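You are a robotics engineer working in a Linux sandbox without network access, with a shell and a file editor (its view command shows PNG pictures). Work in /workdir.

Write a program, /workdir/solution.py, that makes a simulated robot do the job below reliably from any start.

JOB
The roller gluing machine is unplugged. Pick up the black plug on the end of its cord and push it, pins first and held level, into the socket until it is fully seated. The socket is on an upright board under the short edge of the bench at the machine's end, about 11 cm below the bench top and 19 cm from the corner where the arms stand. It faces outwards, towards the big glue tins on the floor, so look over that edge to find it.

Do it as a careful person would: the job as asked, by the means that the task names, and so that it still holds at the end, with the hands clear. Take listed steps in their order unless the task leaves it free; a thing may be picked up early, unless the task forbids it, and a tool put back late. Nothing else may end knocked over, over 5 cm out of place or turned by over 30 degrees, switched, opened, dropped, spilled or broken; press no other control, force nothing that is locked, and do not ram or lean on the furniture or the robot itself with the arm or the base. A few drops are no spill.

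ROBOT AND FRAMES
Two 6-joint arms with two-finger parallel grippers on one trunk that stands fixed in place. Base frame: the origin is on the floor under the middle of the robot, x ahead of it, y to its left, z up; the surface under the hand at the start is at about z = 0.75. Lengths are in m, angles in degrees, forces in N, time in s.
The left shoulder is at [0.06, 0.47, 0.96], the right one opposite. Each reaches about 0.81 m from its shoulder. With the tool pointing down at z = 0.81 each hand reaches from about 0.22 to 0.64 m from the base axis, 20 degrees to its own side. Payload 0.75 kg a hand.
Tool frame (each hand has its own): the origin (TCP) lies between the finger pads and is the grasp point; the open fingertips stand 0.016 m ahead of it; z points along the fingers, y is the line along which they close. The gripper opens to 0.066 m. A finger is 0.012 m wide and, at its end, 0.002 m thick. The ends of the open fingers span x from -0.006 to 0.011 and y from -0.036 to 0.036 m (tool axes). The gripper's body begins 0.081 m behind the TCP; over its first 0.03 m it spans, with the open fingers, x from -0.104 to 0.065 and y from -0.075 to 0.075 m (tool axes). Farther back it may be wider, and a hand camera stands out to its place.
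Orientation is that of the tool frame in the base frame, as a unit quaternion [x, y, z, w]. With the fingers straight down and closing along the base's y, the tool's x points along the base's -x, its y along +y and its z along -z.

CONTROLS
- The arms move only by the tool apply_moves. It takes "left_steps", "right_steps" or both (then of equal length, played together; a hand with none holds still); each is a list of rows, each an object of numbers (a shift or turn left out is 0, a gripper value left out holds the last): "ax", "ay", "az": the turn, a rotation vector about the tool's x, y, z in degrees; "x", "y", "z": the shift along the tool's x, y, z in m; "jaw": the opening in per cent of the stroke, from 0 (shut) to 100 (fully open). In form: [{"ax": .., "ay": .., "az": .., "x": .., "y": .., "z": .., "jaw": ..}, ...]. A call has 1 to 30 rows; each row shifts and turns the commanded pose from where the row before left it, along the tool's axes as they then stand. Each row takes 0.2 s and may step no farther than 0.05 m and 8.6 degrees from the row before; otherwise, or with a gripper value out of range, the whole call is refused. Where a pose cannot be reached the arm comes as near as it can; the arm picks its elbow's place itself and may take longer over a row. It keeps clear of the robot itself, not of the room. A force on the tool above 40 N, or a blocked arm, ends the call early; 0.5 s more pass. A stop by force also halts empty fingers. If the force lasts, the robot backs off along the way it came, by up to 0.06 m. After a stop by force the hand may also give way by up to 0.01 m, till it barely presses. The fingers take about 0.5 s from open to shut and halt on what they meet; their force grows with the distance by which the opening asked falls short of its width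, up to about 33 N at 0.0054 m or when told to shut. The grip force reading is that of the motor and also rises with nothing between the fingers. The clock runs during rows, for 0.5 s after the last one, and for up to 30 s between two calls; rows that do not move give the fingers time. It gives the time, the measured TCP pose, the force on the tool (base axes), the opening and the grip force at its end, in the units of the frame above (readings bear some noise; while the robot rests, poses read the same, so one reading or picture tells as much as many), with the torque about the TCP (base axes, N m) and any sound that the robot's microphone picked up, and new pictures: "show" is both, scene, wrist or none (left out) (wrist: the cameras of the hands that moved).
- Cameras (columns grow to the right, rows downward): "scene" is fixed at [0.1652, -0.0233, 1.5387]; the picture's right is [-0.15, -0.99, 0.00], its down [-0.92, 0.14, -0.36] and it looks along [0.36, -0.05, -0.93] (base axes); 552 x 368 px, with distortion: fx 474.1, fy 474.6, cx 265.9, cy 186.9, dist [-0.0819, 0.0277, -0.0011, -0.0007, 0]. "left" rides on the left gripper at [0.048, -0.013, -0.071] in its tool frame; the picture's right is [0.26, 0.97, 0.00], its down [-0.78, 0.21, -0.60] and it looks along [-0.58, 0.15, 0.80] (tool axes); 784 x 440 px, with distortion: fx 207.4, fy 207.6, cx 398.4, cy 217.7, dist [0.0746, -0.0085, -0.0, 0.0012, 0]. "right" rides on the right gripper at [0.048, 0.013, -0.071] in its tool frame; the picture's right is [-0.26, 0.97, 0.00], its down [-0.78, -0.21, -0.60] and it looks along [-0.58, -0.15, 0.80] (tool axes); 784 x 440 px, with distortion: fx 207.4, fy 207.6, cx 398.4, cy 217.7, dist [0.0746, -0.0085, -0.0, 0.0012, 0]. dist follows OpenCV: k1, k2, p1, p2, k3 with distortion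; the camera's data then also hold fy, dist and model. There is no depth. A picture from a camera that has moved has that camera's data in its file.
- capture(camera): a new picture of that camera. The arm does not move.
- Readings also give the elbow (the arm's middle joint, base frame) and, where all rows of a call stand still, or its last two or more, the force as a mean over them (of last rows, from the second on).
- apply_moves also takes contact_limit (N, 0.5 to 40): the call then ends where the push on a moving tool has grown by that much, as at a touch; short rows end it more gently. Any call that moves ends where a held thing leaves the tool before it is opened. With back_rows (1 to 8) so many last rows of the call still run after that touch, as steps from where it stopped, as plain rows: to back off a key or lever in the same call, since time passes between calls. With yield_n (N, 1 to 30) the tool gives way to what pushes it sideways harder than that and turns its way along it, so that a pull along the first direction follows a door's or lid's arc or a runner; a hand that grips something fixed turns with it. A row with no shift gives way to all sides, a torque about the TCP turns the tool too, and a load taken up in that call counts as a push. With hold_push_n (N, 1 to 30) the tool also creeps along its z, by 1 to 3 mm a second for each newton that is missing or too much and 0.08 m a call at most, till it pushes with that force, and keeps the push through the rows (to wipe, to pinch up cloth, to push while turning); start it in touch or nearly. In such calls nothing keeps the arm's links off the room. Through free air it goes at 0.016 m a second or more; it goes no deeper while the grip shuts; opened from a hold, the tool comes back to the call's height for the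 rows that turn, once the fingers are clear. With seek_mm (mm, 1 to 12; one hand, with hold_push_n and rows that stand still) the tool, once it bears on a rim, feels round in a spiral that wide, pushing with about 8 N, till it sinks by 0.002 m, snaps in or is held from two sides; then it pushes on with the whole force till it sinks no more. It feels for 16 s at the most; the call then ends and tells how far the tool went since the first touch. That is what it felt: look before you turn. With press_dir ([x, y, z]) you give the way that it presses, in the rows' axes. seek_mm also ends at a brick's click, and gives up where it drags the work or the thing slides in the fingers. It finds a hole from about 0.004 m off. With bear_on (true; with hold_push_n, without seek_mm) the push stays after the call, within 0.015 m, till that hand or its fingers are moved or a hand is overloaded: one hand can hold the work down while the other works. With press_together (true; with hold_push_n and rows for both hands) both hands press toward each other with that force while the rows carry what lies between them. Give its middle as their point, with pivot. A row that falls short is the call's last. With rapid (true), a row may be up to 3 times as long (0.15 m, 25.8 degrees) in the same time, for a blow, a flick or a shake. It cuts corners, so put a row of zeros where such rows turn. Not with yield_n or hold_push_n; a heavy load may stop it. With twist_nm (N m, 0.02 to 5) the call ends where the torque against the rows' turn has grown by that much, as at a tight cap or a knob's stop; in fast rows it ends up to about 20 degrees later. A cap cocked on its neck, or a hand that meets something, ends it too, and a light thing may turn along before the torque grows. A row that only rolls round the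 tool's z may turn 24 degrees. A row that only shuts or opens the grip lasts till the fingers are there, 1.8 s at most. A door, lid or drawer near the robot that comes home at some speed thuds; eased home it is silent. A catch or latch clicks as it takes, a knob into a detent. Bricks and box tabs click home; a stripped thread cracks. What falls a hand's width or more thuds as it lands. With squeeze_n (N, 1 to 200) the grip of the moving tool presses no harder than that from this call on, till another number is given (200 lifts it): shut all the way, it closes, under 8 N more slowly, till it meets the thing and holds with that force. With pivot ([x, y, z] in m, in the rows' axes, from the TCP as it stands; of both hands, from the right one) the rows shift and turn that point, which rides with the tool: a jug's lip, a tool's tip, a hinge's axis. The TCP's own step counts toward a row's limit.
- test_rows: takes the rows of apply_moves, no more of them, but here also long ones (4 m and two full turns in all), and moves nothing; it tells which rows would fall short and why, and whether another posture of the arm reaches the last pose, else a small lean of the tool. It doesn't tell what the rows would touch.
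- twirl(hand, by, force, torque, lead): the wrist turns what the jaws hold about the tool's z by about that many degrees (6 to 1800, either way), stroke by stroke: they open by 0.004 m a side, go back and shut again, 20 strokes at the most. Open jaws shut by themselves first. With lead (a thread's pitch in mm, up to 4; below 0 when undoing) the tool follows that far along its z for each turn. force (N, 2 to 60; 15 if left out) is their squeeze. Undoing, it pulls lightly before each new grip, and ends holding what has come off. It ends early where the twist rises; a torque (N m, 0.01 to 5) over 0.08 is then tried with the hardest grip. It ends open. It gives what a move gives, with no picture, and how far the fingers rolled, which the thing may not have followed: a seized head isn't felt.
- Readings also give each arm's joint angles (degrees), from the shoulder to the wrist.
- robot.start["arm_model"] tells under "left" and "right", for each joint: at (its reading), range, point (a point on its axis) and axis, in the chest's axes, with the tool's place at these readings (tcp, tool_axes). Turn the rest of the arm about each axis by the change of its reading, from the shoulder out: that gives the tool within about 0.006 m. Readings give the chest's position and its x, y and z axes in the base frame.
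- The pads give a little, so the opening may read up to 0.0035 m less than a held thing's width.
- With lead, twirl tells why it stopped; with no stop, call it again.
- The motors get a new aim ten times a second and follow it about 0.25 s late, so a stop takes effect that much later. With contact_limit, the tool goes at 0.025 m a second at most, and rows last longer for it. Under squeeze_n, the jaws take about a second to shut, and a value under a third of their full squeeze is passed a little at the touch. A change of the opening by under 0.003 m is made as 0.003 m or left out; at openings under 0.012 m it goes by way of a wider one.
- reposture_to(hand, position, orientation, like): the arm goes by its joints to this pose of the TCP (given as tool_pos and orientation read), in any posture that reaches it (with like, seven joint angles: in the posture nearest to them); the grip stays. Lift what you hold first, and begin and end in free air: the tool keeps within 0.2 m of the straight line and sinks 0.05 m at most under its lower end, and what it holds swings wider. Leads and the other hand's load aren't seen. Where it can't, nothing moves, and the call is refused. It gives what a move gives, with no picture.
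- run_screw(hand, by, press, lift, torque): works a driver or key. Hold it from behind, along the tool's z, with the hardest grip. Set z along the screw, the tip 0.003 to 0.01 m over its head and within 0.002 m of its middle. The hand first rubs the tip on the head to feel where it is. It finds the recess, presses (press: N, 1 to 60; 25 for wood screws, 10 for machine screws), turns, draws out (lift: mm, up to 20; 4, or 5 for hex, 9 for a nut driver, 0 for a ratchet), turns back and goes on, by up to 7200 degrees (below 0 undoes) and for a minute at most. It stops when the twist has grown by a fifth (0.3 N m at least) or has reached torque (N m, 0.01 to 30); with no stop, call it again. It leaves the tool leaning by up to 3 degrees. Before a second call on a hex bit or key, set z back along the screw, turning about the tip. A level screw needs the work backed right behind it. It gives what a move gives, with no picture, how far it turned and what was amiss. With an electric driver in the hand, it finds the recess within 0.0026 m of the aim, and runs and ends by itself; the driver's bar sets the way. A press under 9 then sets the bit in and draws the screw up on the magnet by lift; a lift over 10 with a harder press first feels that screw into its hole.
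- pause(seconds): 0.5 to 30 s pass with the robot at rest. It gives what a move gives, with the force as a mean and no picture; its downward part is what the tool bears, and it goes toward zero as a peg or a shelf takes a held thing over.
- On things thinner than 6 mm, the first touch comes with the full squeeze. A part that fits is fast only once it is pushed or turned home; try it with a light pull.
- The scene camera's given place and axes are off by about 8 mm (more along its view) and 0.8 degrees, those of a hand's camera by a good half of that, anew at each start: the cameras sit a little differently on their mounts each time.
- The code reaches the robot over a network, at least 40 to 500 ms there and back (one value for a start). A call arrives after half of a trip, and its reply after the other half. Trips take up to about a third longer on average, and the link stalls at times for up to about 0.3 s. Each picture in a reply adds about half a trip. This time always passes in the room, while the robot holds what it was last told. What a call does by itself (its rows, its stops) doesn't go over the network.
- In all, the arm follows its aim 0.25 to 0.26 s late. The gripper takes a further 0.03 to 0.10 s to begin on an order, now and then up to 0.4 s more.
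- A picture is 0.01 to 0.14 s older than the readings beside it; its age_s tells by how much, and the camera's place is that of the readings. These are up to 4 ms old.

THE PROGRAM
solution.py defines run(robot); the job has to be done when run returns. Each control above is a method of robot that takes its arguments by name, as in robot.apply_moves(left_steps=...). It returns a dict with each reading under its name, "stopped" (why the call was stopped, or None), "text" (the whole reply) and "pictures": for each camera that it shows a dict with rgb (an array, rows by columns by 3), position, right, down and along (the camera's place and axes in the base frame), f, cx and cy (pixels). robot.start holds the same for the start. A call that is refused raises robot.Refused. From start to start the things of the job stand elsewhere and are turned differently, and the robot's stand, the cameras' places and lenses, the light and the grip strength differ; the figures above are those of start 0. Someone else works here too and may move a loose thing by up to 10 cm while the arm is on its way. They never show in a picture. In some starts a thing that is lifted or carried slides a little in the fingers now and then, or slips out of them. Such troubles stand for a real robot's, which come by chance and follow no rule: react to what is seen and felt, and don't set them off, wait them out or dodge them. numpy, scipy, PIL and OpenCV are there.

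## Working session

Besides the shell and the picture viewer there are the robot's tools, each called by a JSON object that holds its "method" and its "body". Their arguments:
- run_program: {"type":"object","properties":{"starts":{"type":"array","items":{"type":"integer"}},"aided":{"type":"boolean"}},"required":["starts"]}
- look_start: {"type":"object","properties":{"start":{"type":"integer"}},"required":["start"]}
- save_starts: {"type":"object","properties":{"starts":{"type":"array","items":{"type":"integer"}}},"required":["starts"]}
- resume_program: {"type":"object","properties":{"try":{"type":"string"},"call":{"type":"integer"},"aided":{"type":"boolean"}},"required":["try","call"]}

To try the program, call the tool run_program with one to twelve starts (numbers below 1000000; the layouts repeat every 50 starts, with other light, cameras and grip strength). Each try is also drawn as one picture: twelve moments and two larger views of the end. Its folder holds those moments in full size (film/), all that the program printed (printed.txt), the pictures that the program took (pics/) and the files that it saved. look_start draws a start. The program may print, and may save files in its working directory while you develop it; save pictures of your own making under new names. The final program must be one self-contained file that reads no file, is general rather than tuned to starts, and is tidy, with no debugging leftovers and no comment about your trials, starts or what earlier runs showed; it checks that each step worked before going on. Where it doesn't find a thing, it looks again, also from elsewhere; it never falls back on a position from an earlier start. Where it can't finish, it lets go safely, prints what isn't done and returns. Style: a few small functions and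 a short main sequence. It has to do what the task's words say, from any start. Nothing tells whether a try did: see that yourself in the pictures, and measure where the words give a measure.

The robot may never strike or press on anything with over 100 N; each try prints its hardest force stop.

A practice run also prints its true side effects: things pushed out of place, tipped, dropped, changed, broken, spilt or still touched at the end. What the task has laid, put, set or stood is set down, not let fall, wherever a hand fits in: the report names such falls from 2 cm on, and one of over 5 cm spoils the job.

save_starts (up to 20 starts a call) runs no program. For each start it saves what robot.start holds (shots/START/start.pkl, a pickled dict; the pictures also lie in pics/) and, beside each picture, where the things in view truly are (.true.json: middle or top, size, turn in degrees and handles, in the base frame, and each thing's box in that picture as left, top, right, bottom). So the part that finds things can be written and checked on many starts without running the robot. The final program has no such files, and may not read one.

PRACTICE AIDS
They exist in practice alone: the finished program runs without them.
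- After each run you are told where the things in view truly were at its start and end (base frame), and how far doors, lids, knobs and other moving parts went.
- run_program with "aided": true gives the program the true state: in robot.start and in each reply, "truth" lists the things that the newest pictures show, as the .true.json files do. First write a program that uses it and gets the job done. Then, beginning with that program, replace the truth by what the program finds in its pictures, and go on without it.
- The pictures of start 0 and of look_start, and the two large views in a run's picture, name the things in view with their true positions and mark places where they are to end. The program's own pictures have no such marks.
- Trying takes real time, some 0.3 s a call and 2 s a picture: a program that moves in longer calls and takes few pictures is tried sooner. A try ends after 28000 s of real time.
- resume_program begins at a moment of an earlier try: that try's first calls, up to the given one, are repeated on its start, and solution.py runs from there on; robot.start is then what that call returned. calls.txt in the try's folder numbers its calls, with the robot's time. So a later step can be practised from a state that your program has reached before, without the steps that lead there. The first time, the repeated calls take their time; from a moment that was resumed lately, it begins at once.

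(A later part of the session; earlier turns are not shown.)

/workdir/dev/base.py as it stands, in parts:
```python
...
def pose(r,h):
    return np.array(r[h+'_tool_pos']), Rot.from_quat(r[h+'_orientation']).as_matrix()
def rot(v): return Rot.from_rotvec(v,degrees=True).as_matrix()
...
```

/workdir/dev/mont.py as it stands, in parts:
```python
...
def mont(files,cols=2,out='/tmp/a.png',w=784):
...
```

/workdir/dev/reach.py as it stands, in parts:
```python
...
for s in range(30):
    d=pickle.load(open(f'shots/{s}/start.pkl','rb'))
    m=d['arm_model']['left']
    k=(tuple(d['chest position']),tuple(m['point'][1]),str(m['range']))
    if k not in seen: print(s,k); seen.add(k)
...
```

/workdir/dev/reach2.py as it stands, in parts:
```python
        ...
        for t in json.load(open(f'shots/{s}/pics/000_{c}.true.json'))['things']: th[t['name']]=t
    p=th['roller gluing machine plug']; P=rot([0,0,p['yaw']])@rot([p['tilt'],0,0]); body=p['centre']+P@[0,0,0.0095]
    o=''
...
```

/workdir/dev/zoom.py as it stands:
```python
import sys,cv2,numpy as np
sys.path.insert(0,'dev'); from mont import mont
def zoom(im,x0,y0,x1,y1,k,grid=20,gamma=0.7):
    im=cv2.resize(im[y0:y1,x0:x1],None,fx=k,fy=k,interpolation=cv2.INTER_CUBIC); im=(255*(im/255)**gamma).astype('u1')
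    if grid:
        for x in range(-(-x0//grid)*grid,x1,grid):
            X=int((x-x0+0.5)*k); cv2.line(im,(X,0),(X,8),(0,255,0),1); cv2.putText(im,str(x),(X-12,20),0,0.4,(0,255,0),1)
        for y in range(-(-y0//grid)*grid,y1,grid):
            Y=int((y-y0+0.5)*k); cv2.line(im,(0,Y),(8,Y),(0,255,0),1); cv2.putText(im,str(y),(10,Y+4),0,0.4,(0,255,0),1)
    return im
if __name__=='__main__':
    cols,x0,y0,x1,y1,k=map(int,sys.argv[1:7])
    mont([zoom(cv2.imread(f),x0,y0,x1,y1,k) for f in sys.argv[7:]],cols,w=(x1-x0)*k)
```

View /tmp/a.png

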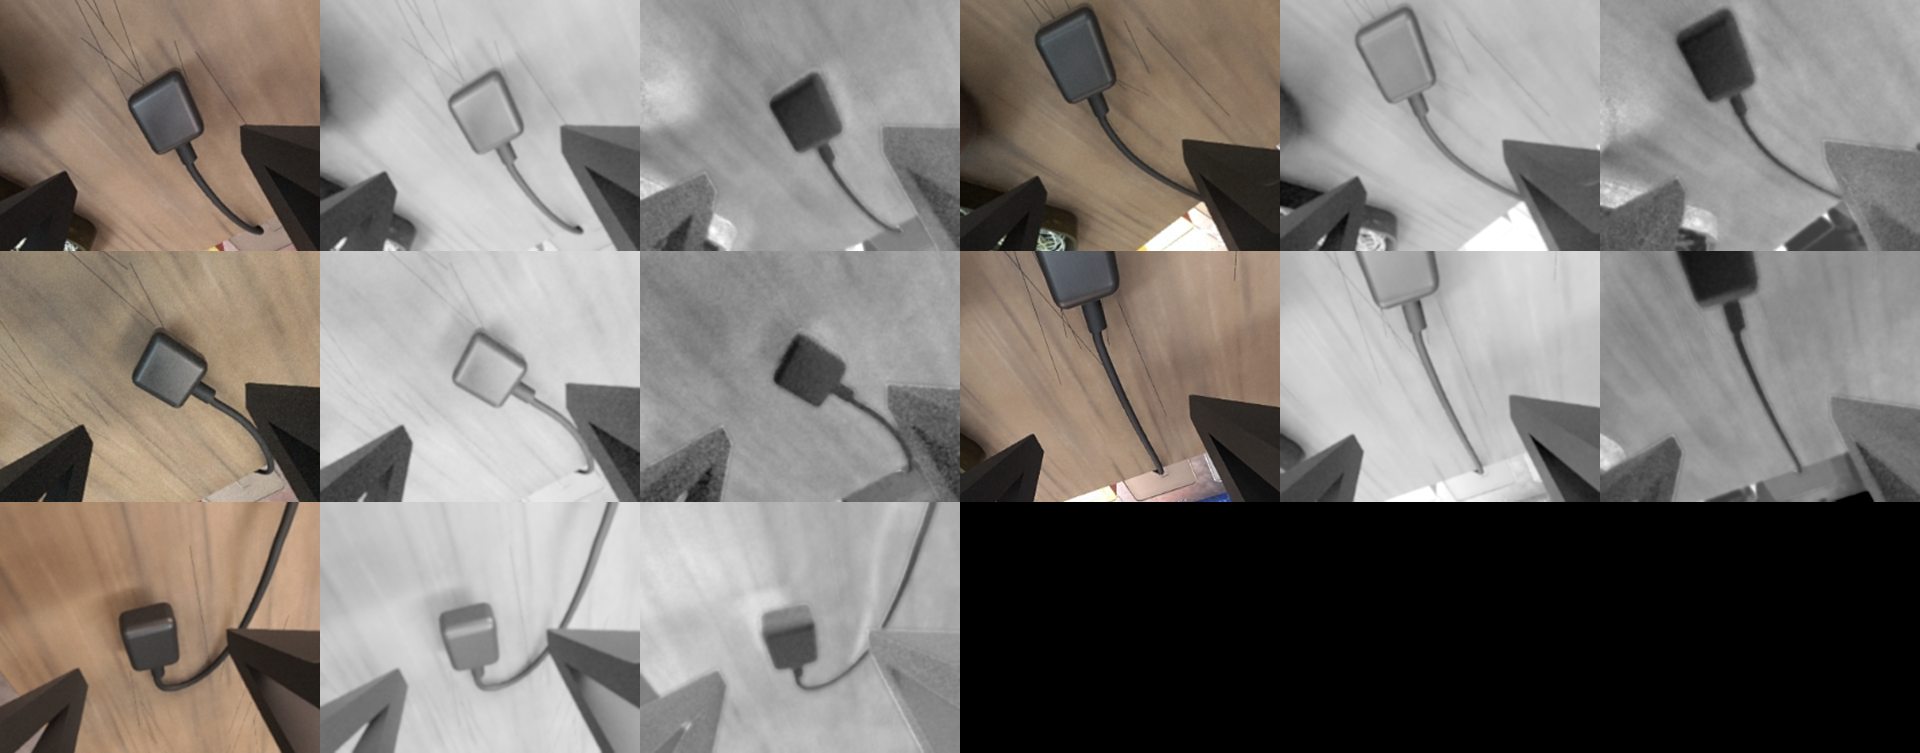

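```bash
mkdir -p /workdir/src; cd /workdir; cat > src/a_geometry.py <<'E'
import itertools

import cv2
import numpy as np
from scipy.spatial.transform import Rotation

MM = 0.001


# ---------------------------------------------------------------- poses (4 x 4 matrices)

def pose(axes=np.eye(3), origin=(0, 0, 0)):
    return np.vstack([np.column_stack([axes, origin]), [0, 0, 0, 1]])


def shift(x=0, y=0, z=0):
    return pose(origin=(x, y, z))


def turn(x=0, y=0, z=0):
    return pose(Rotation.from_rotvec((x, y, z), degrees=True).as_matrix())


def aim(z, x):
    """The turn whose z axis is z and whose x axis is nearest to x."""
    z, y = unit(z), unit(np.cross(z, x))
    return pose(np.column_stack([np.cross(y, z), y, z]))


def unit(v):
    return np.asarray(v) / (np.linalg.norm(v, axis=-1, keepdims=True) + 1e-12)


def inv(a):
    return np.linalg.inv(a)


def carry(a, points):
    return np.asarray(points) @ a[:3, :3].T + a[:3, 3]


def between(a, b):
    """The shift and the turn (degrees) that lead from a to b, in a's axes."""
    d = inv(a) @ b
    return np.r_[d[:3, 3], Rotation.from_matrix(d[:3, :3]).as_rotvec(degrees=True)]


def moved(a, by):
    return a @ shift(*by[:3]) @ turn(*by[3:])


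# ---------------------------------------------------------------- shapes (convex parts, as points)

def rounded(corners, radius):
    k = np.arange(150) + 0.5
    z, angle = 1 - k / 75, 2.39996 * k
    ball = np.column_stack([np.sqrt(1 - z * z) * np.cos(angle), np.sqrt(1 - z * z) * np.sin(angle), z])
    return (np.array(corners, float)[:, None] + radius * ball).reshape(-1, 3) * MM


def block(x, y, z, radius):
    return rounded(list(itertools.product(*[(a + radius, b - radius) for a, b in (x, y, z)])), radius)


def ring(centre, radius, axis):
    angle = np.linspace(0, 2 * np.pi, 24, endpoint=False)
    circle = radius * np.column_stack([np.cos(angle), np.sin(angle), 0 * angle])
    return (np.roll(circle, axis + 1, 1) + centre) * MM
E
cat > src/b_vision.py <<'E'


# ---------------------------------------------------------------- seeing

class View:
    """A picture, the camera that took it, and the fitting of outlines to its edges."""

    def __init__(self, picture, place=None):
        axes = np.column_stack([picture[k] for k in ("right", "down", "along")])
        self.place = pose(axes, picture["position"]) if place is None else place
        self.lens = np.array([[picture["f"], 0, picture["cx"]], [0, picture["fy"], picture["cy"]], [0, 0, 1]])
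        self.dist = np.array(picture["dist"], float)
        self.rgb = np.asarray(picture["rgb"], np.float32)
        self.grey = self.rgb @ np.float32([0.45, 0.45, 0.1])
        self.level = cv2.GaussianBlur(self.grey, (0, 0), 5) + 15
        self.size = np.array(self.grey.shape[::-1])

    def pixels(self, points):
        p = carry(inv(self.place), points)
        xy = p[:, :2] / np.maximum(p[:, 2:], 0.2 * np.linalg.norm(p, axis=1, keepdims=True))
        r2 = np.minimum((xy * xy).sum(1, keepdims=True), 4)
        xy = xy * (1 + self.dist[0] * r2 + self.dist[1] * r2 * r2) + r2 * self.dist[3:1:-1] \
            + 2 * xy * (xy @ self.dist[3:1:-1])[:, None]
        return xy * self.lens.diagonal()[:2] + self.lens[:2, 2]

    def rays(self, pixels):
        xy = cv2.undistortPoints(np.float64(pixels).reshape(-1, 1, 2), self.lens, self.dist)[:, 0]
        return np.column_stack([xy, np.ones(len(xy))]) @ self.place[:3, :3].T

    def on_plane(self, pixels, axis, level):
        rays, eye = self.rays(pixels), self.place[:3, 3]
        return eye + rays * ((level - eye[axis]) / rays[:, axis, None])

    def cover(self, parts, margin=0):
        mask = np.zeros(self.grey.shape, np.uint8)
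        for part in parts:
            hull = np.int32(np.round(cv2.convexHull(np.float32(self.pixels(part)))))
            cv2.fillConvexPoly(mask, hull, 1)
            if margin:
                cv2.polylines(mask, [hull], True, 1, 2 * margin)
        return mask

    def outline(self, shape, at, hidden=None):
        """Points on the shape's outline (own frame), their outward normals in the picture, and their signs."""
        found, hulls = [], []
        for part, sign in shape:
            uv = self.pixels(carry(at, part))
            k = cv2.convexHull(np.float32(uv), returnPoints=False)[:, 0]
            k = np.r_[k, k[0]]
            run = np.r_[0, np.cumsum(np.linalg.norm(np.diff(uv[k], axis=0), axis=1))]
            s = np.arange(0, run[-1], 2.0)
            both = np.column_stack([uv[k], part[k]])
            on, ahead, behind = (np.column_stack([np.interp(s + d, run, c, period=run[-1]) for c in both.T])
                                 for d in (0, 1, -1))
            normal = unit((ahead - behind)[:, 1::-1] * (1, -1))
            found.append(np.column_stack([on, normal, np.full(len(s), sign), np.full(len(s), len(hulls))]))
            hulls.append(np.float32(uv[k]))
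        found = np.vstack(found)
        keep = np.all((found[:, :2] > 3) & (found[:, :2] < self.size - 4), axis=1)
        for i, hull in enumerate(hulls):
            near = np.all((found[:, :2] > hull.min(0) - 2) & (found[:, :2] < hull.max(0) + 2), axis=1)
            for j in np.flatnonzero(keep & near & (found[:, 8] != i) & (found[:, 7] * shape[i][1] >= 0)):
                keep[j] = cv2.pointPolygonTest(hull, tuple(found[j, :2]), True) < -1.5
        found = found[keep]
        if hidden is not None:
            found = found[hidden[np.int32(found[:, 1]), np.int32(found[:, 0])] == 0]
        return found[:, 2:5], found[:, 5:7], found[:, 7]

    def slopes(self, blur):
        soft = cv2.GaussianBlur(self.grey, (0, 0), blur)
        return np.dstack(np.gradient(soft)[::-1]) * (blur + 0.7) / self.level[..., None]

    @staticmethod
    def edges(slopes, uv, normal, sign):
        """How strongly the picture brightens outwards (sign 1), darkens (-1) or does either (0) at uv[point, k]."""
        rise = (cv2.remap(slopes, np.float32(uv), None, cv2.INTER_LINEAR) * normal[:, None]).sum(2)
        return np.where(sign[:, None] == 0, np.abs(rise), rise * sign[:, None])

    def search(self, shape, guesses, reach, hidden=None, keep=4):
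        """Slides each guess across the picture by up to reach pixels; gives the best poses."""
        slopes, ranked = self.slopes(1.8), []
        steps = np.array(list(itertools.product(np.arange(-reach, reach + 1, 2.0), repeat=2)))
        for at in guesses:
            points, normal, sign = (a[::2] for a in self.outline(shape, at, hidden))
            if len(points) > 8:
                uv = self.pixels(carry(at, points))[:, None] + steps
                score = np.tanh(self.edges(slopes, uv, normal, sign) / 0.12).sum(0) / (len(points) + 8)
                here = self.pixels([at[:3, 3]])[0]
                rays = unit(self.rays([here, here + steps[score.argmax()]]))
                slide = (rays[1] - rays[0]) * np.linalg.norm(at[:3, 3] - self.place[:3, 3])
                ranked.append((score.max(), shift(*slide) @ at))
        return [at for _, at in sorted(ranked, key=lambda r: -r[0])[:keep]]

    def fit(self, shape, at, prior, doubt, hidden=None, widths=(3, 3, 2, 2, 1.5, 1.5, 1, 1)):
        """Draws the outline on to the edges, held to prior with the doubt (m, degrees); gives a score and the pose."""
        slopes, across = self.slopes(0.7), np.arange(-8, 8.1, 0.25)
        stiffness, tiny = np.diag(1 / np.square(doubt)), np.array([1e-5] * 3 + [1e-2] * 3)
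        for width in widths:
            points, normal, sign = self.outline(shape, at, hidden)
            if len(points) < 10:
                return 0, at
            uv = self.pixels(carry(at, points))
            edge = np.maximum(self.edges(slopes, uv[:, None] + across[:, None] * normal[:, None], normal, sign), 0)
            peak = np.zeros_like(edge)
            peak[:, 1:-1] = np.tanh(edge[:, 1:-1] / 0.12) ** 2 * (edge[:, 1:-1] > edge[:, :-2]) * (edge[:, 1:-1] >= edge[:, 2:])
            jac = np.column_stack([((self.pixels(carry(moved(at, d), points)) - uv) * normal).sum(1)
                                   for d in np.diag(tiny)]) / tiny
            step = np.zeros(6)
            for _ in range(4):
                like = peak * np.exp(-0.5 * ((across - (jac @ step)[:, None]) / width) ** 2)
                like /= like.sum(1, keepdims=True) + 0.25
                weight = like.sum(1)[:, None] / (4 * width ** 2)
                step = np.linalg.solve(jac.T @ (weight * jac) + stiffness,
                                       jac.T @ (like @ across) / (4 * width ** 2) + stiffness @ between(at, prior))
            at = moved(at, step)
        agree = (np.sqrt(peak) * np.exp(-0.5 * (across - (jac @ step)[:, None]) ** 2)).max(1)
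        return agree.sum() / (len(agree) + 10), at
E
cat > dev/tools.py <<'E'
import glob,json,pickle,sys
exec(open('src/a_geometry.py').read()); exec(open('src/b_vision.py').read())
sys.path.insert(0,'dev'); from mont import mont
np.set_printoptions(precision=4,suppress=True,linewidth=200)
def tool(r,h): return pose(Rotation.from_quat(r[h+'_orientation']).as_matrix(),r[h+'_tool_pos'])
def truth(r,name='roller gluing machine plug'):
    for t in r.get('truth') or []:
        if t['name']==name: return t
def draw(v,items,centre=None,half=(70,55),k=4,text='',gamma=0.7):
    """items: (shape,at,hidden,colour)"""
    if centre is None: centre=v.pixels([items[0][1][:3,3]])[0]
    M=np.float32([[k,0,k*(half[0]-centre[0])],[0,k,k*(half[1]-centre[1])]])
    im=cv2.warpAffine(v.rgb[...,::-1],M,(int(2*half[0]*k),int(2*half[1]*k)),flags=cv2.INTER_CUBIC)
    im=np.ascontiguousarray((255*(np.clip(im,0,255)/255)**gamma).astype('u1'))
    for shape,at,hid,col in items:
        P,n,s=v.outline(shape,at,hid)
        if len(P):
            for u in v.pixels(carry(at,P))@M[:,:2].T+M[:,2]: cv2.circle(im,(int(round(u[0]*8)),int(round(u[1]*8))),6,col,-1,cv2.LINE_AA,3)
    cv2.putText(im,text,(4,14),0,0.45,(0,255,255),1); return im
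def ypr(T):
    return np.round(Rotation.from_matrix(T[:3,:3]).as_euler('ZXY',degrees=True),1)
E
cat > /tmp/t1.py <<'E'
exec(open('dev/tools.py').read())
import time
BODY=block((-18,18),(-20,20),(-12,12),4.0)
BOOT=np.vstack([ring((0,y,0),r,1) for y,r in ((-18,5.2),(-33,5.2))])
PLUG=[(BODY,1),(BOOT,1)]
I=[]
for run in sorted(glob.glob('runs/00[47]_*')):
    log=pickle.load(open(run+'/log.pkl','rb'))
    n=0
    for tag,r in log[1:]:
        if 'right' in r.get('pictures',{}) and truth(r) and r['right_width']>0.06:
            t=truth(r); v=View(r['pictures']['right']); t0=time.time()
            T=shift(*t['centre'])@turn(z=t['yaw'])@turn(x=t['tilt'])@shift(z=0.0095)
            G=[shift(*T[:3,3])@shift(z=dz)@turn(z=y)@turn(x=x) for y in range(0,360,15) for x in (0,22,45) for dz in (0,0.015)]
            c=v.search(PLUG,G,40,keep=6); t1=time.time()
            res=[v.fit(PLUG,g,g,[0.02]*3+[15,4,15]) for g in c]
            s,F=max(res,key=lambda a:a[0])
            print(run,tag,np.round([a[0] for a in res],2),np.round((F-T)[:3,3]*1000,1),ypr(F),t['yaw'],t['tilt'],'%.1f %.1f'%(t1-t0,time.time()-t1))
            I.append(draw(v,[(PLUG,F,None,(0,255,0))],half=(55,50),k=3,text=run[5:]+' %.2f'%s)); n+=1
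            if n==2: break
mont(I,6,w=330)
E
python /tmp/t1.py
```

```text
runs/004_start0 half [0.73 0.62 0.74 0.74 0.64 0.73] [-11.2 -13.2 -19.1] [-7.9 28.1 -0.7] -4.0 21 0.6 0.1
runs/004_start0 above [0.76 0.79 0.61 0.79 0.64 0.33] [ -9.  -13.2 -18. ] [-10.6  23.7   5.6] -4.0 21 0.7 0.1
runs/004_start5 half [0.76 0.77 0.71 0.78 0.76 0.78] [-7.8  4.  -2.1] [162.4   0.4   0.8] 168.0 0 0.6 0.1
runs/004_start5 above [0.75 0.77 0.77 0.76 0.61 0.7 ] [-4.2  0.3  0.3] [162.   -9.8  -0.8] 168.0 0 0.7 0.1
runs/004_start9 half [0.71 0.68 0.71 0.7  0.74 0.68] [-1.3 -2.6 -6. ] [-85.    2.8   0.5] -85.0 6 0.6 0.1
runs/004_start9 above [0.78 0.77 0.56 0.6  0.64 0.77] [ 0.1 -3.3 -4.9] [-85.2   3.6   0.6] -85.0 6 0.8 0.1
runs/007_start13 above [0.77 0.71 0.68 0.77 0.7  0.63] [-5.2  5.8 -6.9] [-164.1   -2.    -1.6] -163.0 1 0.7 0.1
runs/007_start13 at [0.54 0.63 0.58 0.64 0.51 0.53] [-2.   3.7 -4.3] [-163.1   -4.9   -2.9] -163.0 1 1.1 0.1
runs/007_start16 above [0.76 0.77 0.78 0.8  0.75 0.76] [ 5.9 -0.9 -6.1] [-9.8 -3.8  2.5] 170.0 3 0.7 0.1
runs/007_start16 at [0.69 0.72 0.71 0.52 0.54 0.51] [ 6.3  3.6 -2.6] [171.1   4.6  -5.3] 170.0 3 1.1 0.2
runs/007_start17 above [0.69 0.77 0.71 0.68 0.77 0.49] [-4.8 10.2 -4.1] [-168.4   -3.3    0.8] -167.0 5 0.8 0.1
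runs/007_start17 at [0.52 0.55 0.39 0.42 0.47 0.38] [-4.   8.7  3.1] [-166.7   32.6   -2.6] -167.0 5 1.4 0.2
runs/007_start26 above [0.77 0.77 0.7  0.7  0.75 0.77] [-4.5  6.7 -3.2] [-152.9    7.1    2.9] -157.0 7 0.6 0.1
runs/007_start26 at [0.67 0.67 0.67 0.62 0.37 0.49] [-6.1  5.6  0.5] [-152.4    6.6    0.2] -157.0 7 1.1 0.1
runs/007_start5 above [0.79 0.66 0.78 0.71 0.77 0.79] [-6.   1.6 -1.1] [162.1  -2.8  -2.6] 168.0 0 0.7 0.1
runs/007_start5 at [0.65 0.34 0.46 0.42 0.52 0.54] [-3.3 -4.3  2.3] [161.   -1.2   0.3] 168.0 0 1.1 0.1
runs/007_start7 above [0.73 0.79 0.78 0.79 0.48 0.71] [ 15.2  -7.5 -18.7] [157.3   6.8   1.6] 151.0 5 0.9 0.1
runs/007_start7 at [0.36 0.3  0.31 0.37 0.27 0.3 ] [8.7 0.7 4.9] [62.8 51.9  8.1] 151.0 5 1.7 0.2
```

View /tmp/a.png

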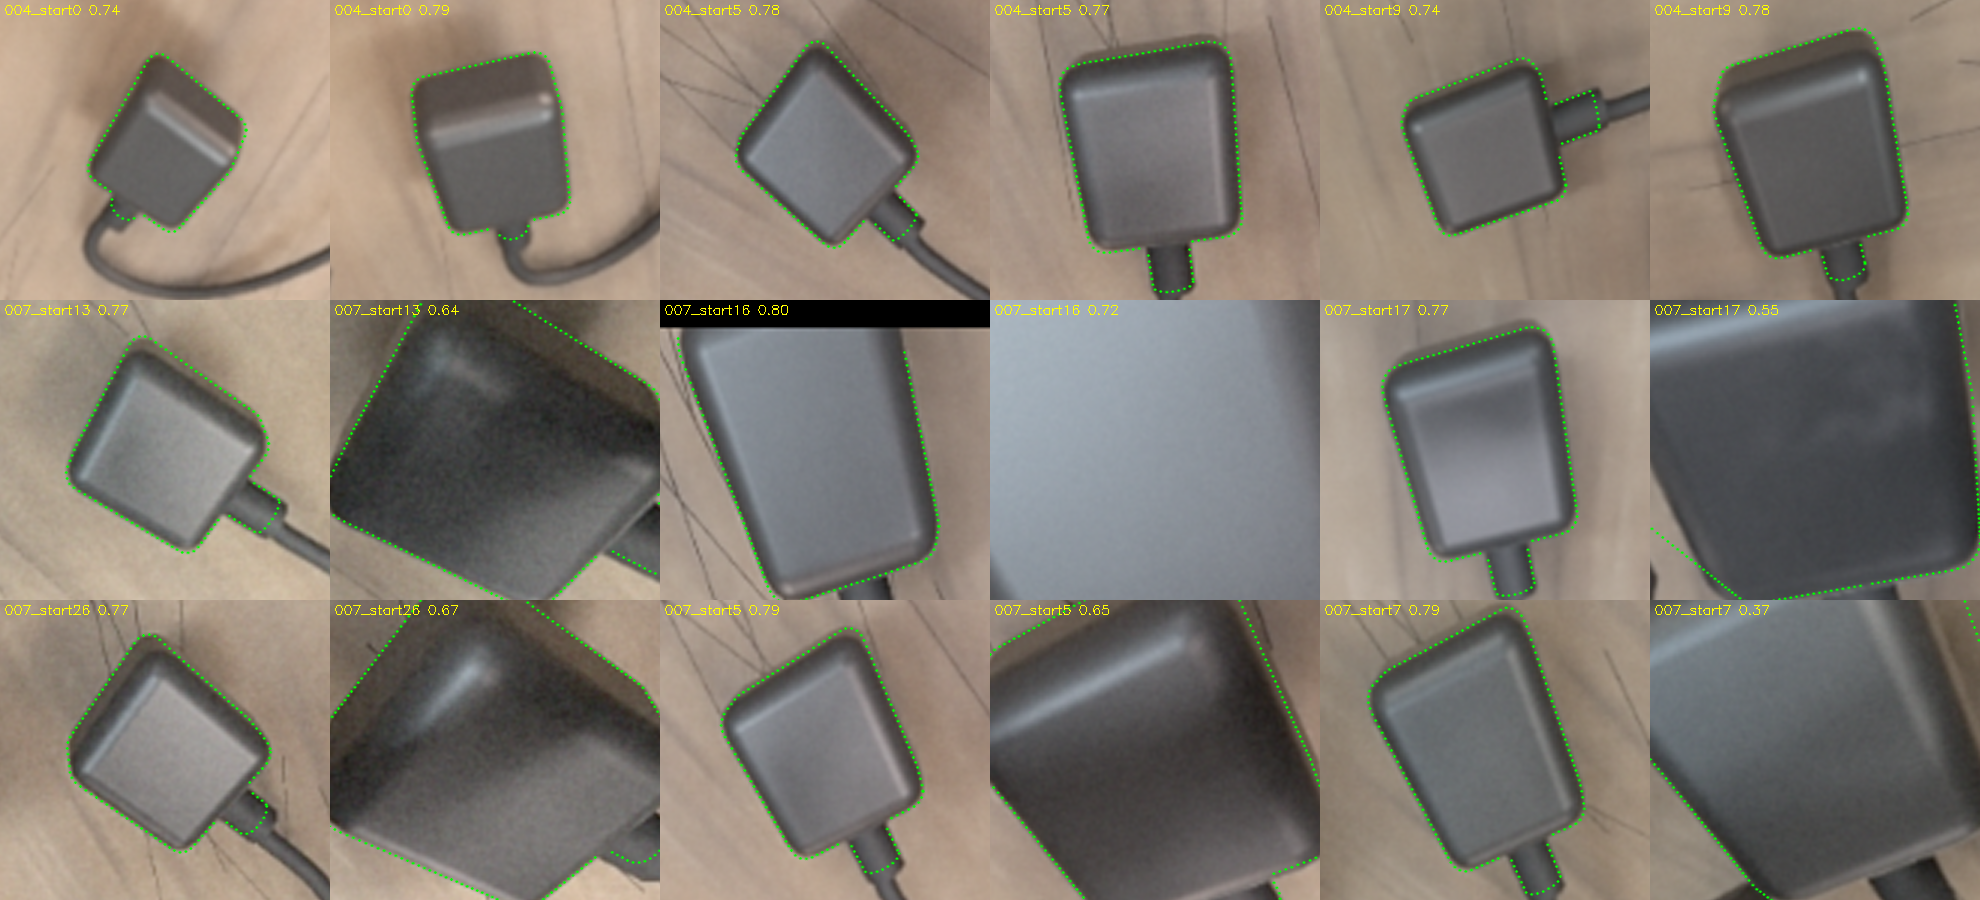

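```bash
cd /workdir; cat > /tmp/t2.py <<'E'
exec(open('dev/tools.py').read())
def model(r=4,br=5.2,bl=33,sx=18,sy=20,sz=12,br2=None,bz=0):
    return [(block((-sx,sx),(-sy,sy),(-sz,sz),r),1),(np.vstack([ring((0,y,bz),q,1) for y,q in ((-18,br),(-bl,br2 or br))]),1)]
D=[]
for run in sorted(glob.glob('runs/00[47]_*')):
    log=pickle.load(open(run+'/log.pkl','rb'))
    for tag,r in log[1:]:
        if 'right' in r.get('pictures',{}) and truth(r) and r['right_width']>0.06 and tag in('above','half'):
            t=truth(r); v=View(r['pictures']['right'])
            T=shift(*t['centre'])@turn(z=t['yaw'])@turn(x=t['tilt'])@shift(z=0.0095)
            c=v.search(model(),[T@turn(z=y) for y in (-8,0,8)],40,keep=1)[0]
            s,F=v.fit(model(),c,T,[0.02]*3+[5,4,10]); D.append((v,F,T))
def ev(**k):
    m=model(**k); R=[v.fit(m,F,T,[0.02]*3+[5,4,10],widths=(1.5,1,1)) for v,F,T in D]
    print(k,'%.4f'%np.mean([a[0] for a in R]))
for r in (2.5,3,3.5,4,4.5,5,6): ev(r=r)
for r in (4.5,5,5.2,5.5,6): ev(br=r)
for r in (4.2,4.6,5): ev(br=5.5,br2=r)
for r in (32,33,34,35,36,37): ev(bl=r)
for r in (-1,1): ev(bz=r)
for r in (11,13): ev(sz=r)
for r in (17.5,18.5): ev(sx=r)
E
python /tmp/t2.py; python dev/zoom.py 2 250 110 560 300 3 shots/0/pics/000_left.png shots/1/pics/000_right.png shots/5/pics/000_left.png runs/007_start17/pics/00?_right.png | head -3
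```

```text
{'r': 2.5} 0.7211
{'r': 3} 0.7406
{'r': 3.5} 0.7547
{'r': 4} 0.7672
{'r': 4.5} 0.7773
{'r': 5} 0.7855
{'r': 6} 0.8017
{'br': 4.5} 0.7369
{'br': 5} 0.7573
{'br': 5.2} 0.7672
{'br': 5.5} 0.7751
{'br': 6} 0.7694
{'br': 5.5, 'br2': 4.2} 0.7395
{'br': 5.5, 'br2': 4.6} 0.7515
{'br': 5.5, 'br2': 5} 0.7657
{'bl': 32} 0.7656
{'bl': 33} 0.7672
{'bl': 34} 0.7710
{'bl': 35} 0.7789
{'bl': 36} 0.7878
{'bl': 37} 0.7890
{'bz': -1} 0.7627
{'bz': 1} 0.7695
{'sz': 11} 0.7666
{'sz': 13} 0.7611
{'sx': 17.5} 0.7562
{'sx': 18.5} 0.7569
```

View /tmp/a.png

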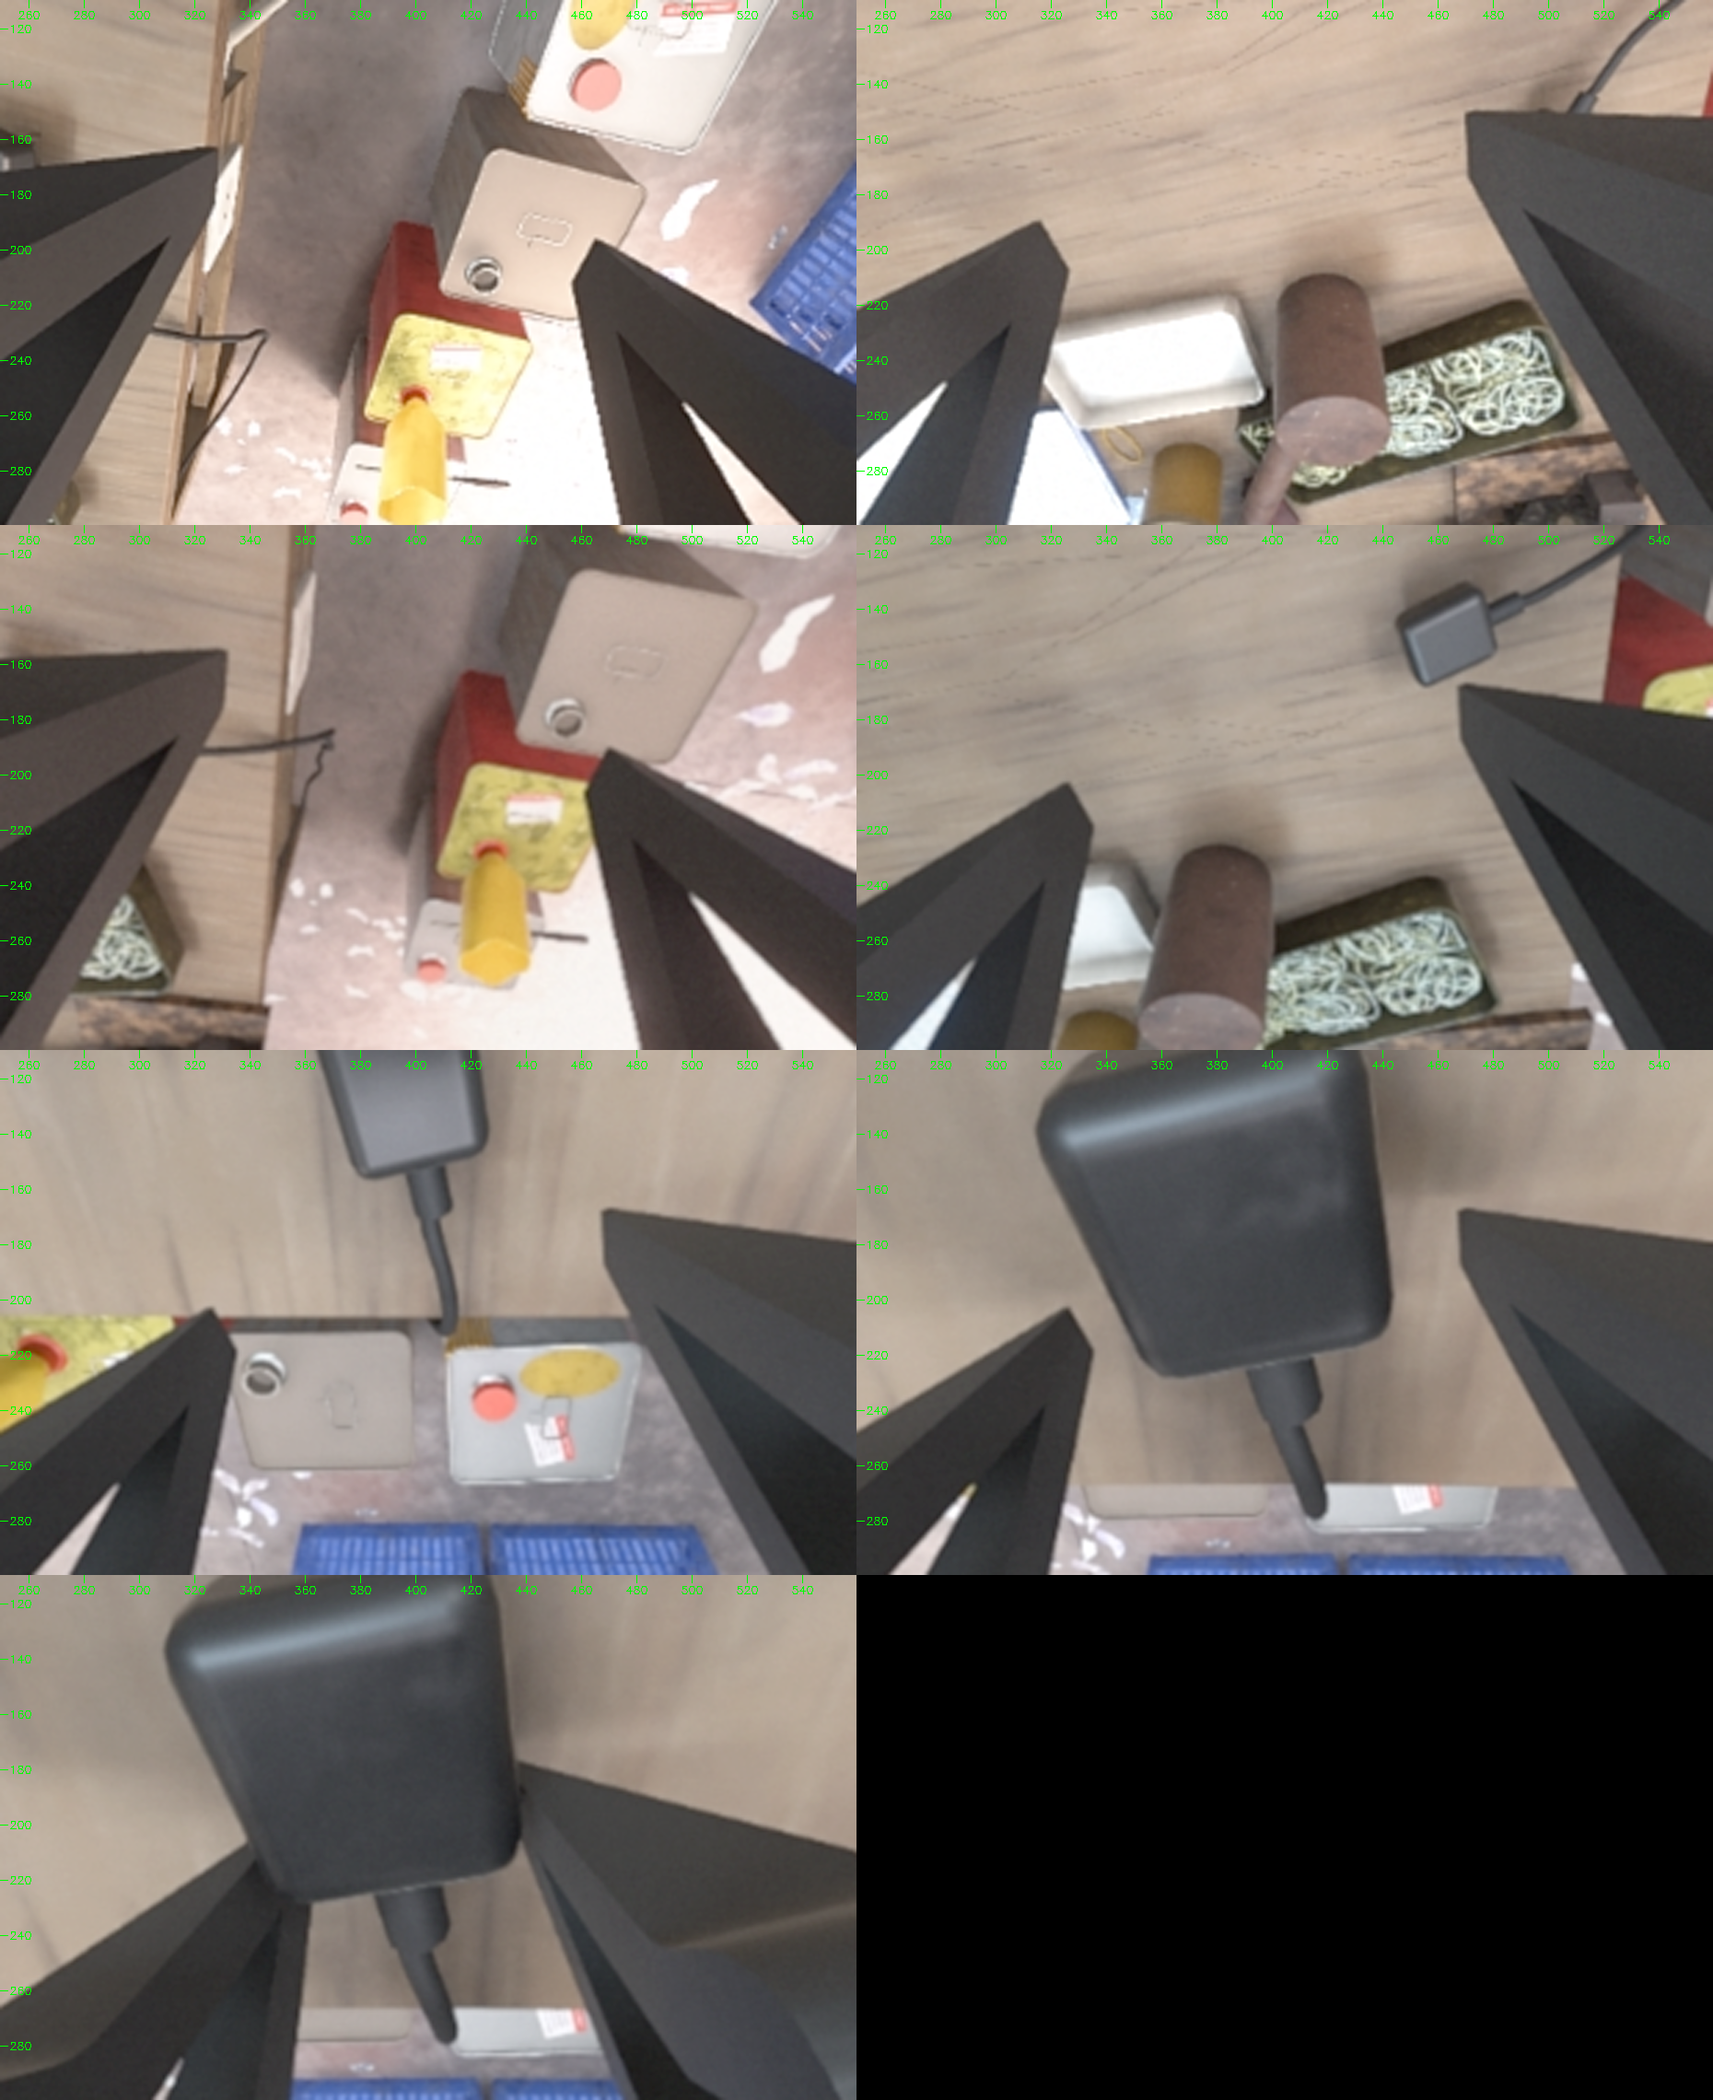

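```bash
cd /workdir; cat > dev/shapefit.py <<'E'
exec(open('dev/tools.py').read())
from scipy.optimize import least_squares
from scipy.sparse import lil_matrix
def edgepts(v,shape,at,hidden=None,w=2.5):
    P,n,s=v.outline(shape,at,hidden); uv=v.pixels(carry(at,P)); ac=np.arange(-w,w+.01,0.1)
    g=cv2.GaussianBlur(v.grey,(0,0),0.7); big=cv2.resize(g,None,fx=4,fy=4,interpolation=cv2.INTER_CUBIC)
    sm=lambda d: cv2.remap(big,np.float32((uv[:,None]+(ac+d)[:,None]*n[:,None])*4+1.5),None,cv2.INTER_LINEAR)
    e=(sm(0.5)-sm(-0.5))*s[:,None]; k=e.argmax(1); lev=v.level[np.int32(uv[:,1]),np.int32(uv[:,0])]
    ok=(k>0)&(k<len(ac)-1)&(e.max(1)/lev>0.08)
    return (uv+ac[k][:,None]*n)[ok]
def sd(hull,pts):
    a=hull; b=np.roll(hull,-1,0); d=b-a; L=np.linalg.norm(d,axis=1); ok=L>1e-6; a,d,L=a[ok],d[ok],L[ok]
    n=np.c_[d[:,1],-d[:,0]]/L[:,None]
    return ((pts[:,None]-a)*n).sum(2).max(1)
def resid(v,shape,at,pts):
    o=[]
    for part,s in shape:
        uv=v.pixels(carry(at,part)); k=cv2.convexHull(np.float32(uv),returnPoints=False)[:,0]; o.append(sd(uv[k],pts))
    return np.min(o,0)
def bundle(D,model,p0,psig,sig):
    """D: (view,at,prior,pts,extra)"""
    n=len(p0)
    def f(x):
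        o=[(x[:n]-p0)/psig]
        for i,(v,at,prior,pts,ex) in enumerate(D):
            T=moved(at,x[n+6*i:n+6*i+6]*([1e-3]*3+[1]*3)); r=resid(v,model(x[:n],ex),T,pts)/0.3
            o+= [np.sign(r)*np.sqrt(np.log1p(r*r))*0.5,between(prior,T)/sig]
        return np.concatenate(o)
    rows=n+sum(len(d[3])+6 for d in D); S=lil_matrix((rows,n+6*len(D)),dtype=int); S[:,:n]=1; k=n
    for i,d in enumerate(D): S[k:k+len(d[3])+6,n+6*i:n+6*i+6]=1; k+=len(d[3])+6
    from scipy.optimize._numdiff import approx_derivative,group_columns
    S=S.tocsr(); G=group_columns(S)
    x=np.r_[p0,np.zeros(6*len(D))]
    res=least_squares(f,x,jac=lambda x: approx_derivative(f,x,method='2-point',abs_step=0.01,sparsity=(S,G)).toarray(),max_nfev=25)
    x=res.x; out=[moved(d[1],x[n+6*i:n+6*i+6]*([1e-3]*3+[1]*3)) for i,d in enumerate(D)]
    r=np.concatenate([resid(d[0],model(x[:n],d[4]),T,d[3]) for d,T in zip(D,out)])
    print('params',np.round(x[:n],2),'median |r|',np.median(np.abs(r)).round(3)); return x[:n],out
E
cat > /tmp/t3.py <<'E'
exec(open('dev/shapefit.py').read())
def wedge(p,w,z0,z1):
    tip=np.array(p[:4]); base=np.array(p[4:8]); out=[]
    for s in (1,-1):
        P=[]
        for z in (z0,z1):
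            x0,x1,y0,y1=tip+(base-tip)*(p[8]-z)/(p[8]+30)
            P+=[(x,s*(w+y),z) for x in (x0,x1) for y in (y0,y1)]
        out.append(np.array(P)*MM)
    return out
model=lambda p,w:[(a,1) for a in wedge(p,w,p[8],-45)]
p0=np.array([-4,9,0,2,-16.3,20.8,2.7,15.9,16.0])
V=[]
for s in range(30):
    d=pickle.load(open(f'shots/{s}/start.pkl','rb'))
    for h in ('left','right'): V.append((View(d['pictures'][h]),tool(d,h),d[h+'_width']*500,f'{s}{h}'))
p=p0
for it in range(3):
    D=[];I=[];sc=[]
    for v,T,w,name in V:
        m=model(p,w); hid=v.cover([carry(T,a) for a in wedge(p,w,-22,-45)],10)
        c=v.search(m,[T@shift(z=z) for z in (-.008,-.004,0,.004,.008)],30,hid,keep=3)
        s,F=max([v.fit(m,g,T,[0.005]*3+[0.5]*3,hid) for g in c],key=lambda a:a[0]); sc.append(s)
        hid=v.cover([carry(F,a) for a in wedge(p,w,-22,-45)],3)
        D.append((v,F,T,edgepts(v,m,F,hid),w)); I.append(draw(v,[(m,F,hid,(0,255,0))],centre=(392,220),half=(160,90),k=1.5,text=name+' %.2f'%s))
    print(np.round(np.sort(sc),2))
    p,out=bundle(D,model,p,np.array([3]*8+[3.]),np.array([0.003]*3+[0.4]*3))
    e=np.array([between(d[2],T) for d,T in zip(D,out)]); print(e.mean(0)*([1000]*3+[1]*3),e.std(0)*([1000]*3+[1]*3))
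mont([I[i] for i in np.argsort(sc)[[0,1,2,3,4,5,30,59]]],4,w=480)
E
time python /tmp/t3.py
```

```text
[0.23 0.25 0.25 0.26 0.28 0.28 0.28 0.29 0.29 0.3  0.31 0.31 0.32 0.32 0.32 0.33 0.33 0.35 0.35 0.36 0.36 0.39 0.42 0.43 0.44 0.44 0.46 0.46 0.47 0.47 0.48 0.49 0.49 0.49 0.49 0.5  0.5  0.51 0.51
 0.51 0.52 0.52 0.56 0.56 0.56 0.57 0.59 0.6  0.6  0.63 0.65 0.65 0.67 0.7  0.71 0.73 0.75 0.75 0.76 0.77]
params [  0.36   9.46  -4.58  -3.24 -11.36  16.56  -1.81  11.73   5.51] median |r| 0.1
[3.7326 0.4411 0.0395 0.0203 0.008  0.1512] [2.4126 3.1707 3.0807 0.2233 0.196  0.5582]
[0.37 0.47 0.48 0.49 0.5  0.53 0.55 0.55 0.57 0.58 0.59 0.62 0.63 0.63 0.64 0.64 0.65 0.65 0.65 0.66 0.66 0.67 0.68 0.68 0.68 0.68 0.69 0.69 0.69 0.7  0.7  0.7  0.7  0.7  0.71 0.71 0.72 0.73 0.73
 0.74 0.74 0.74 0.74 0.75 0.75 0.75 0.76 0.77 0.78 0.79 0.79 0.8  0.8  0.81 0.81 0.81 0.83 0.83 0.84 0.85]
params [ 1.65 10.31 -4.51 -3.05 -9.91 17.49 -1.91 12.05  5.96] median |r| 0.107
[ 2.5229 -0.0217  0.3271  0.0107 -0.0027  0.074 ] [2.5963 3.1863 3.9246 0.2146 0.1817 0.4278]
[0.34 0.4  0.4  0.44 0.45 0.45 0.48 0.5  0.51 0.53 0.58 0.58 0.59 0.61 0.64 0.64 0.65 0.65 0.65 0.65 0.66 0.67 0.67 0.67 0.68 0.68 0.68 0.68 0.69 0.7  0.7  0.7  0.7  0.7  0.7  0.71 0.71 0.71 0.71
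 0.72 0.73 0.76 0.77 0.77 0.78 0.79 0.79 0.8  0.8  0.81 0.81 0.82 0.82 0.82 0.82 0.83 0.86 0.87 0.9  0.9 ]
params [  1.43  10.1   -4.44  -2.98 -10.31  17.35  -1.79  12.16   6.16] median |r| 0.107
[ 2.6446  0.1046  0.3392  0.0192 -0.0026  0.0918] [2.5109 3.1132 3.3795 0.2388 0.1921 0.4486]
real	0m57.883s
user	1m16.626s
sys	0m1.268s
```

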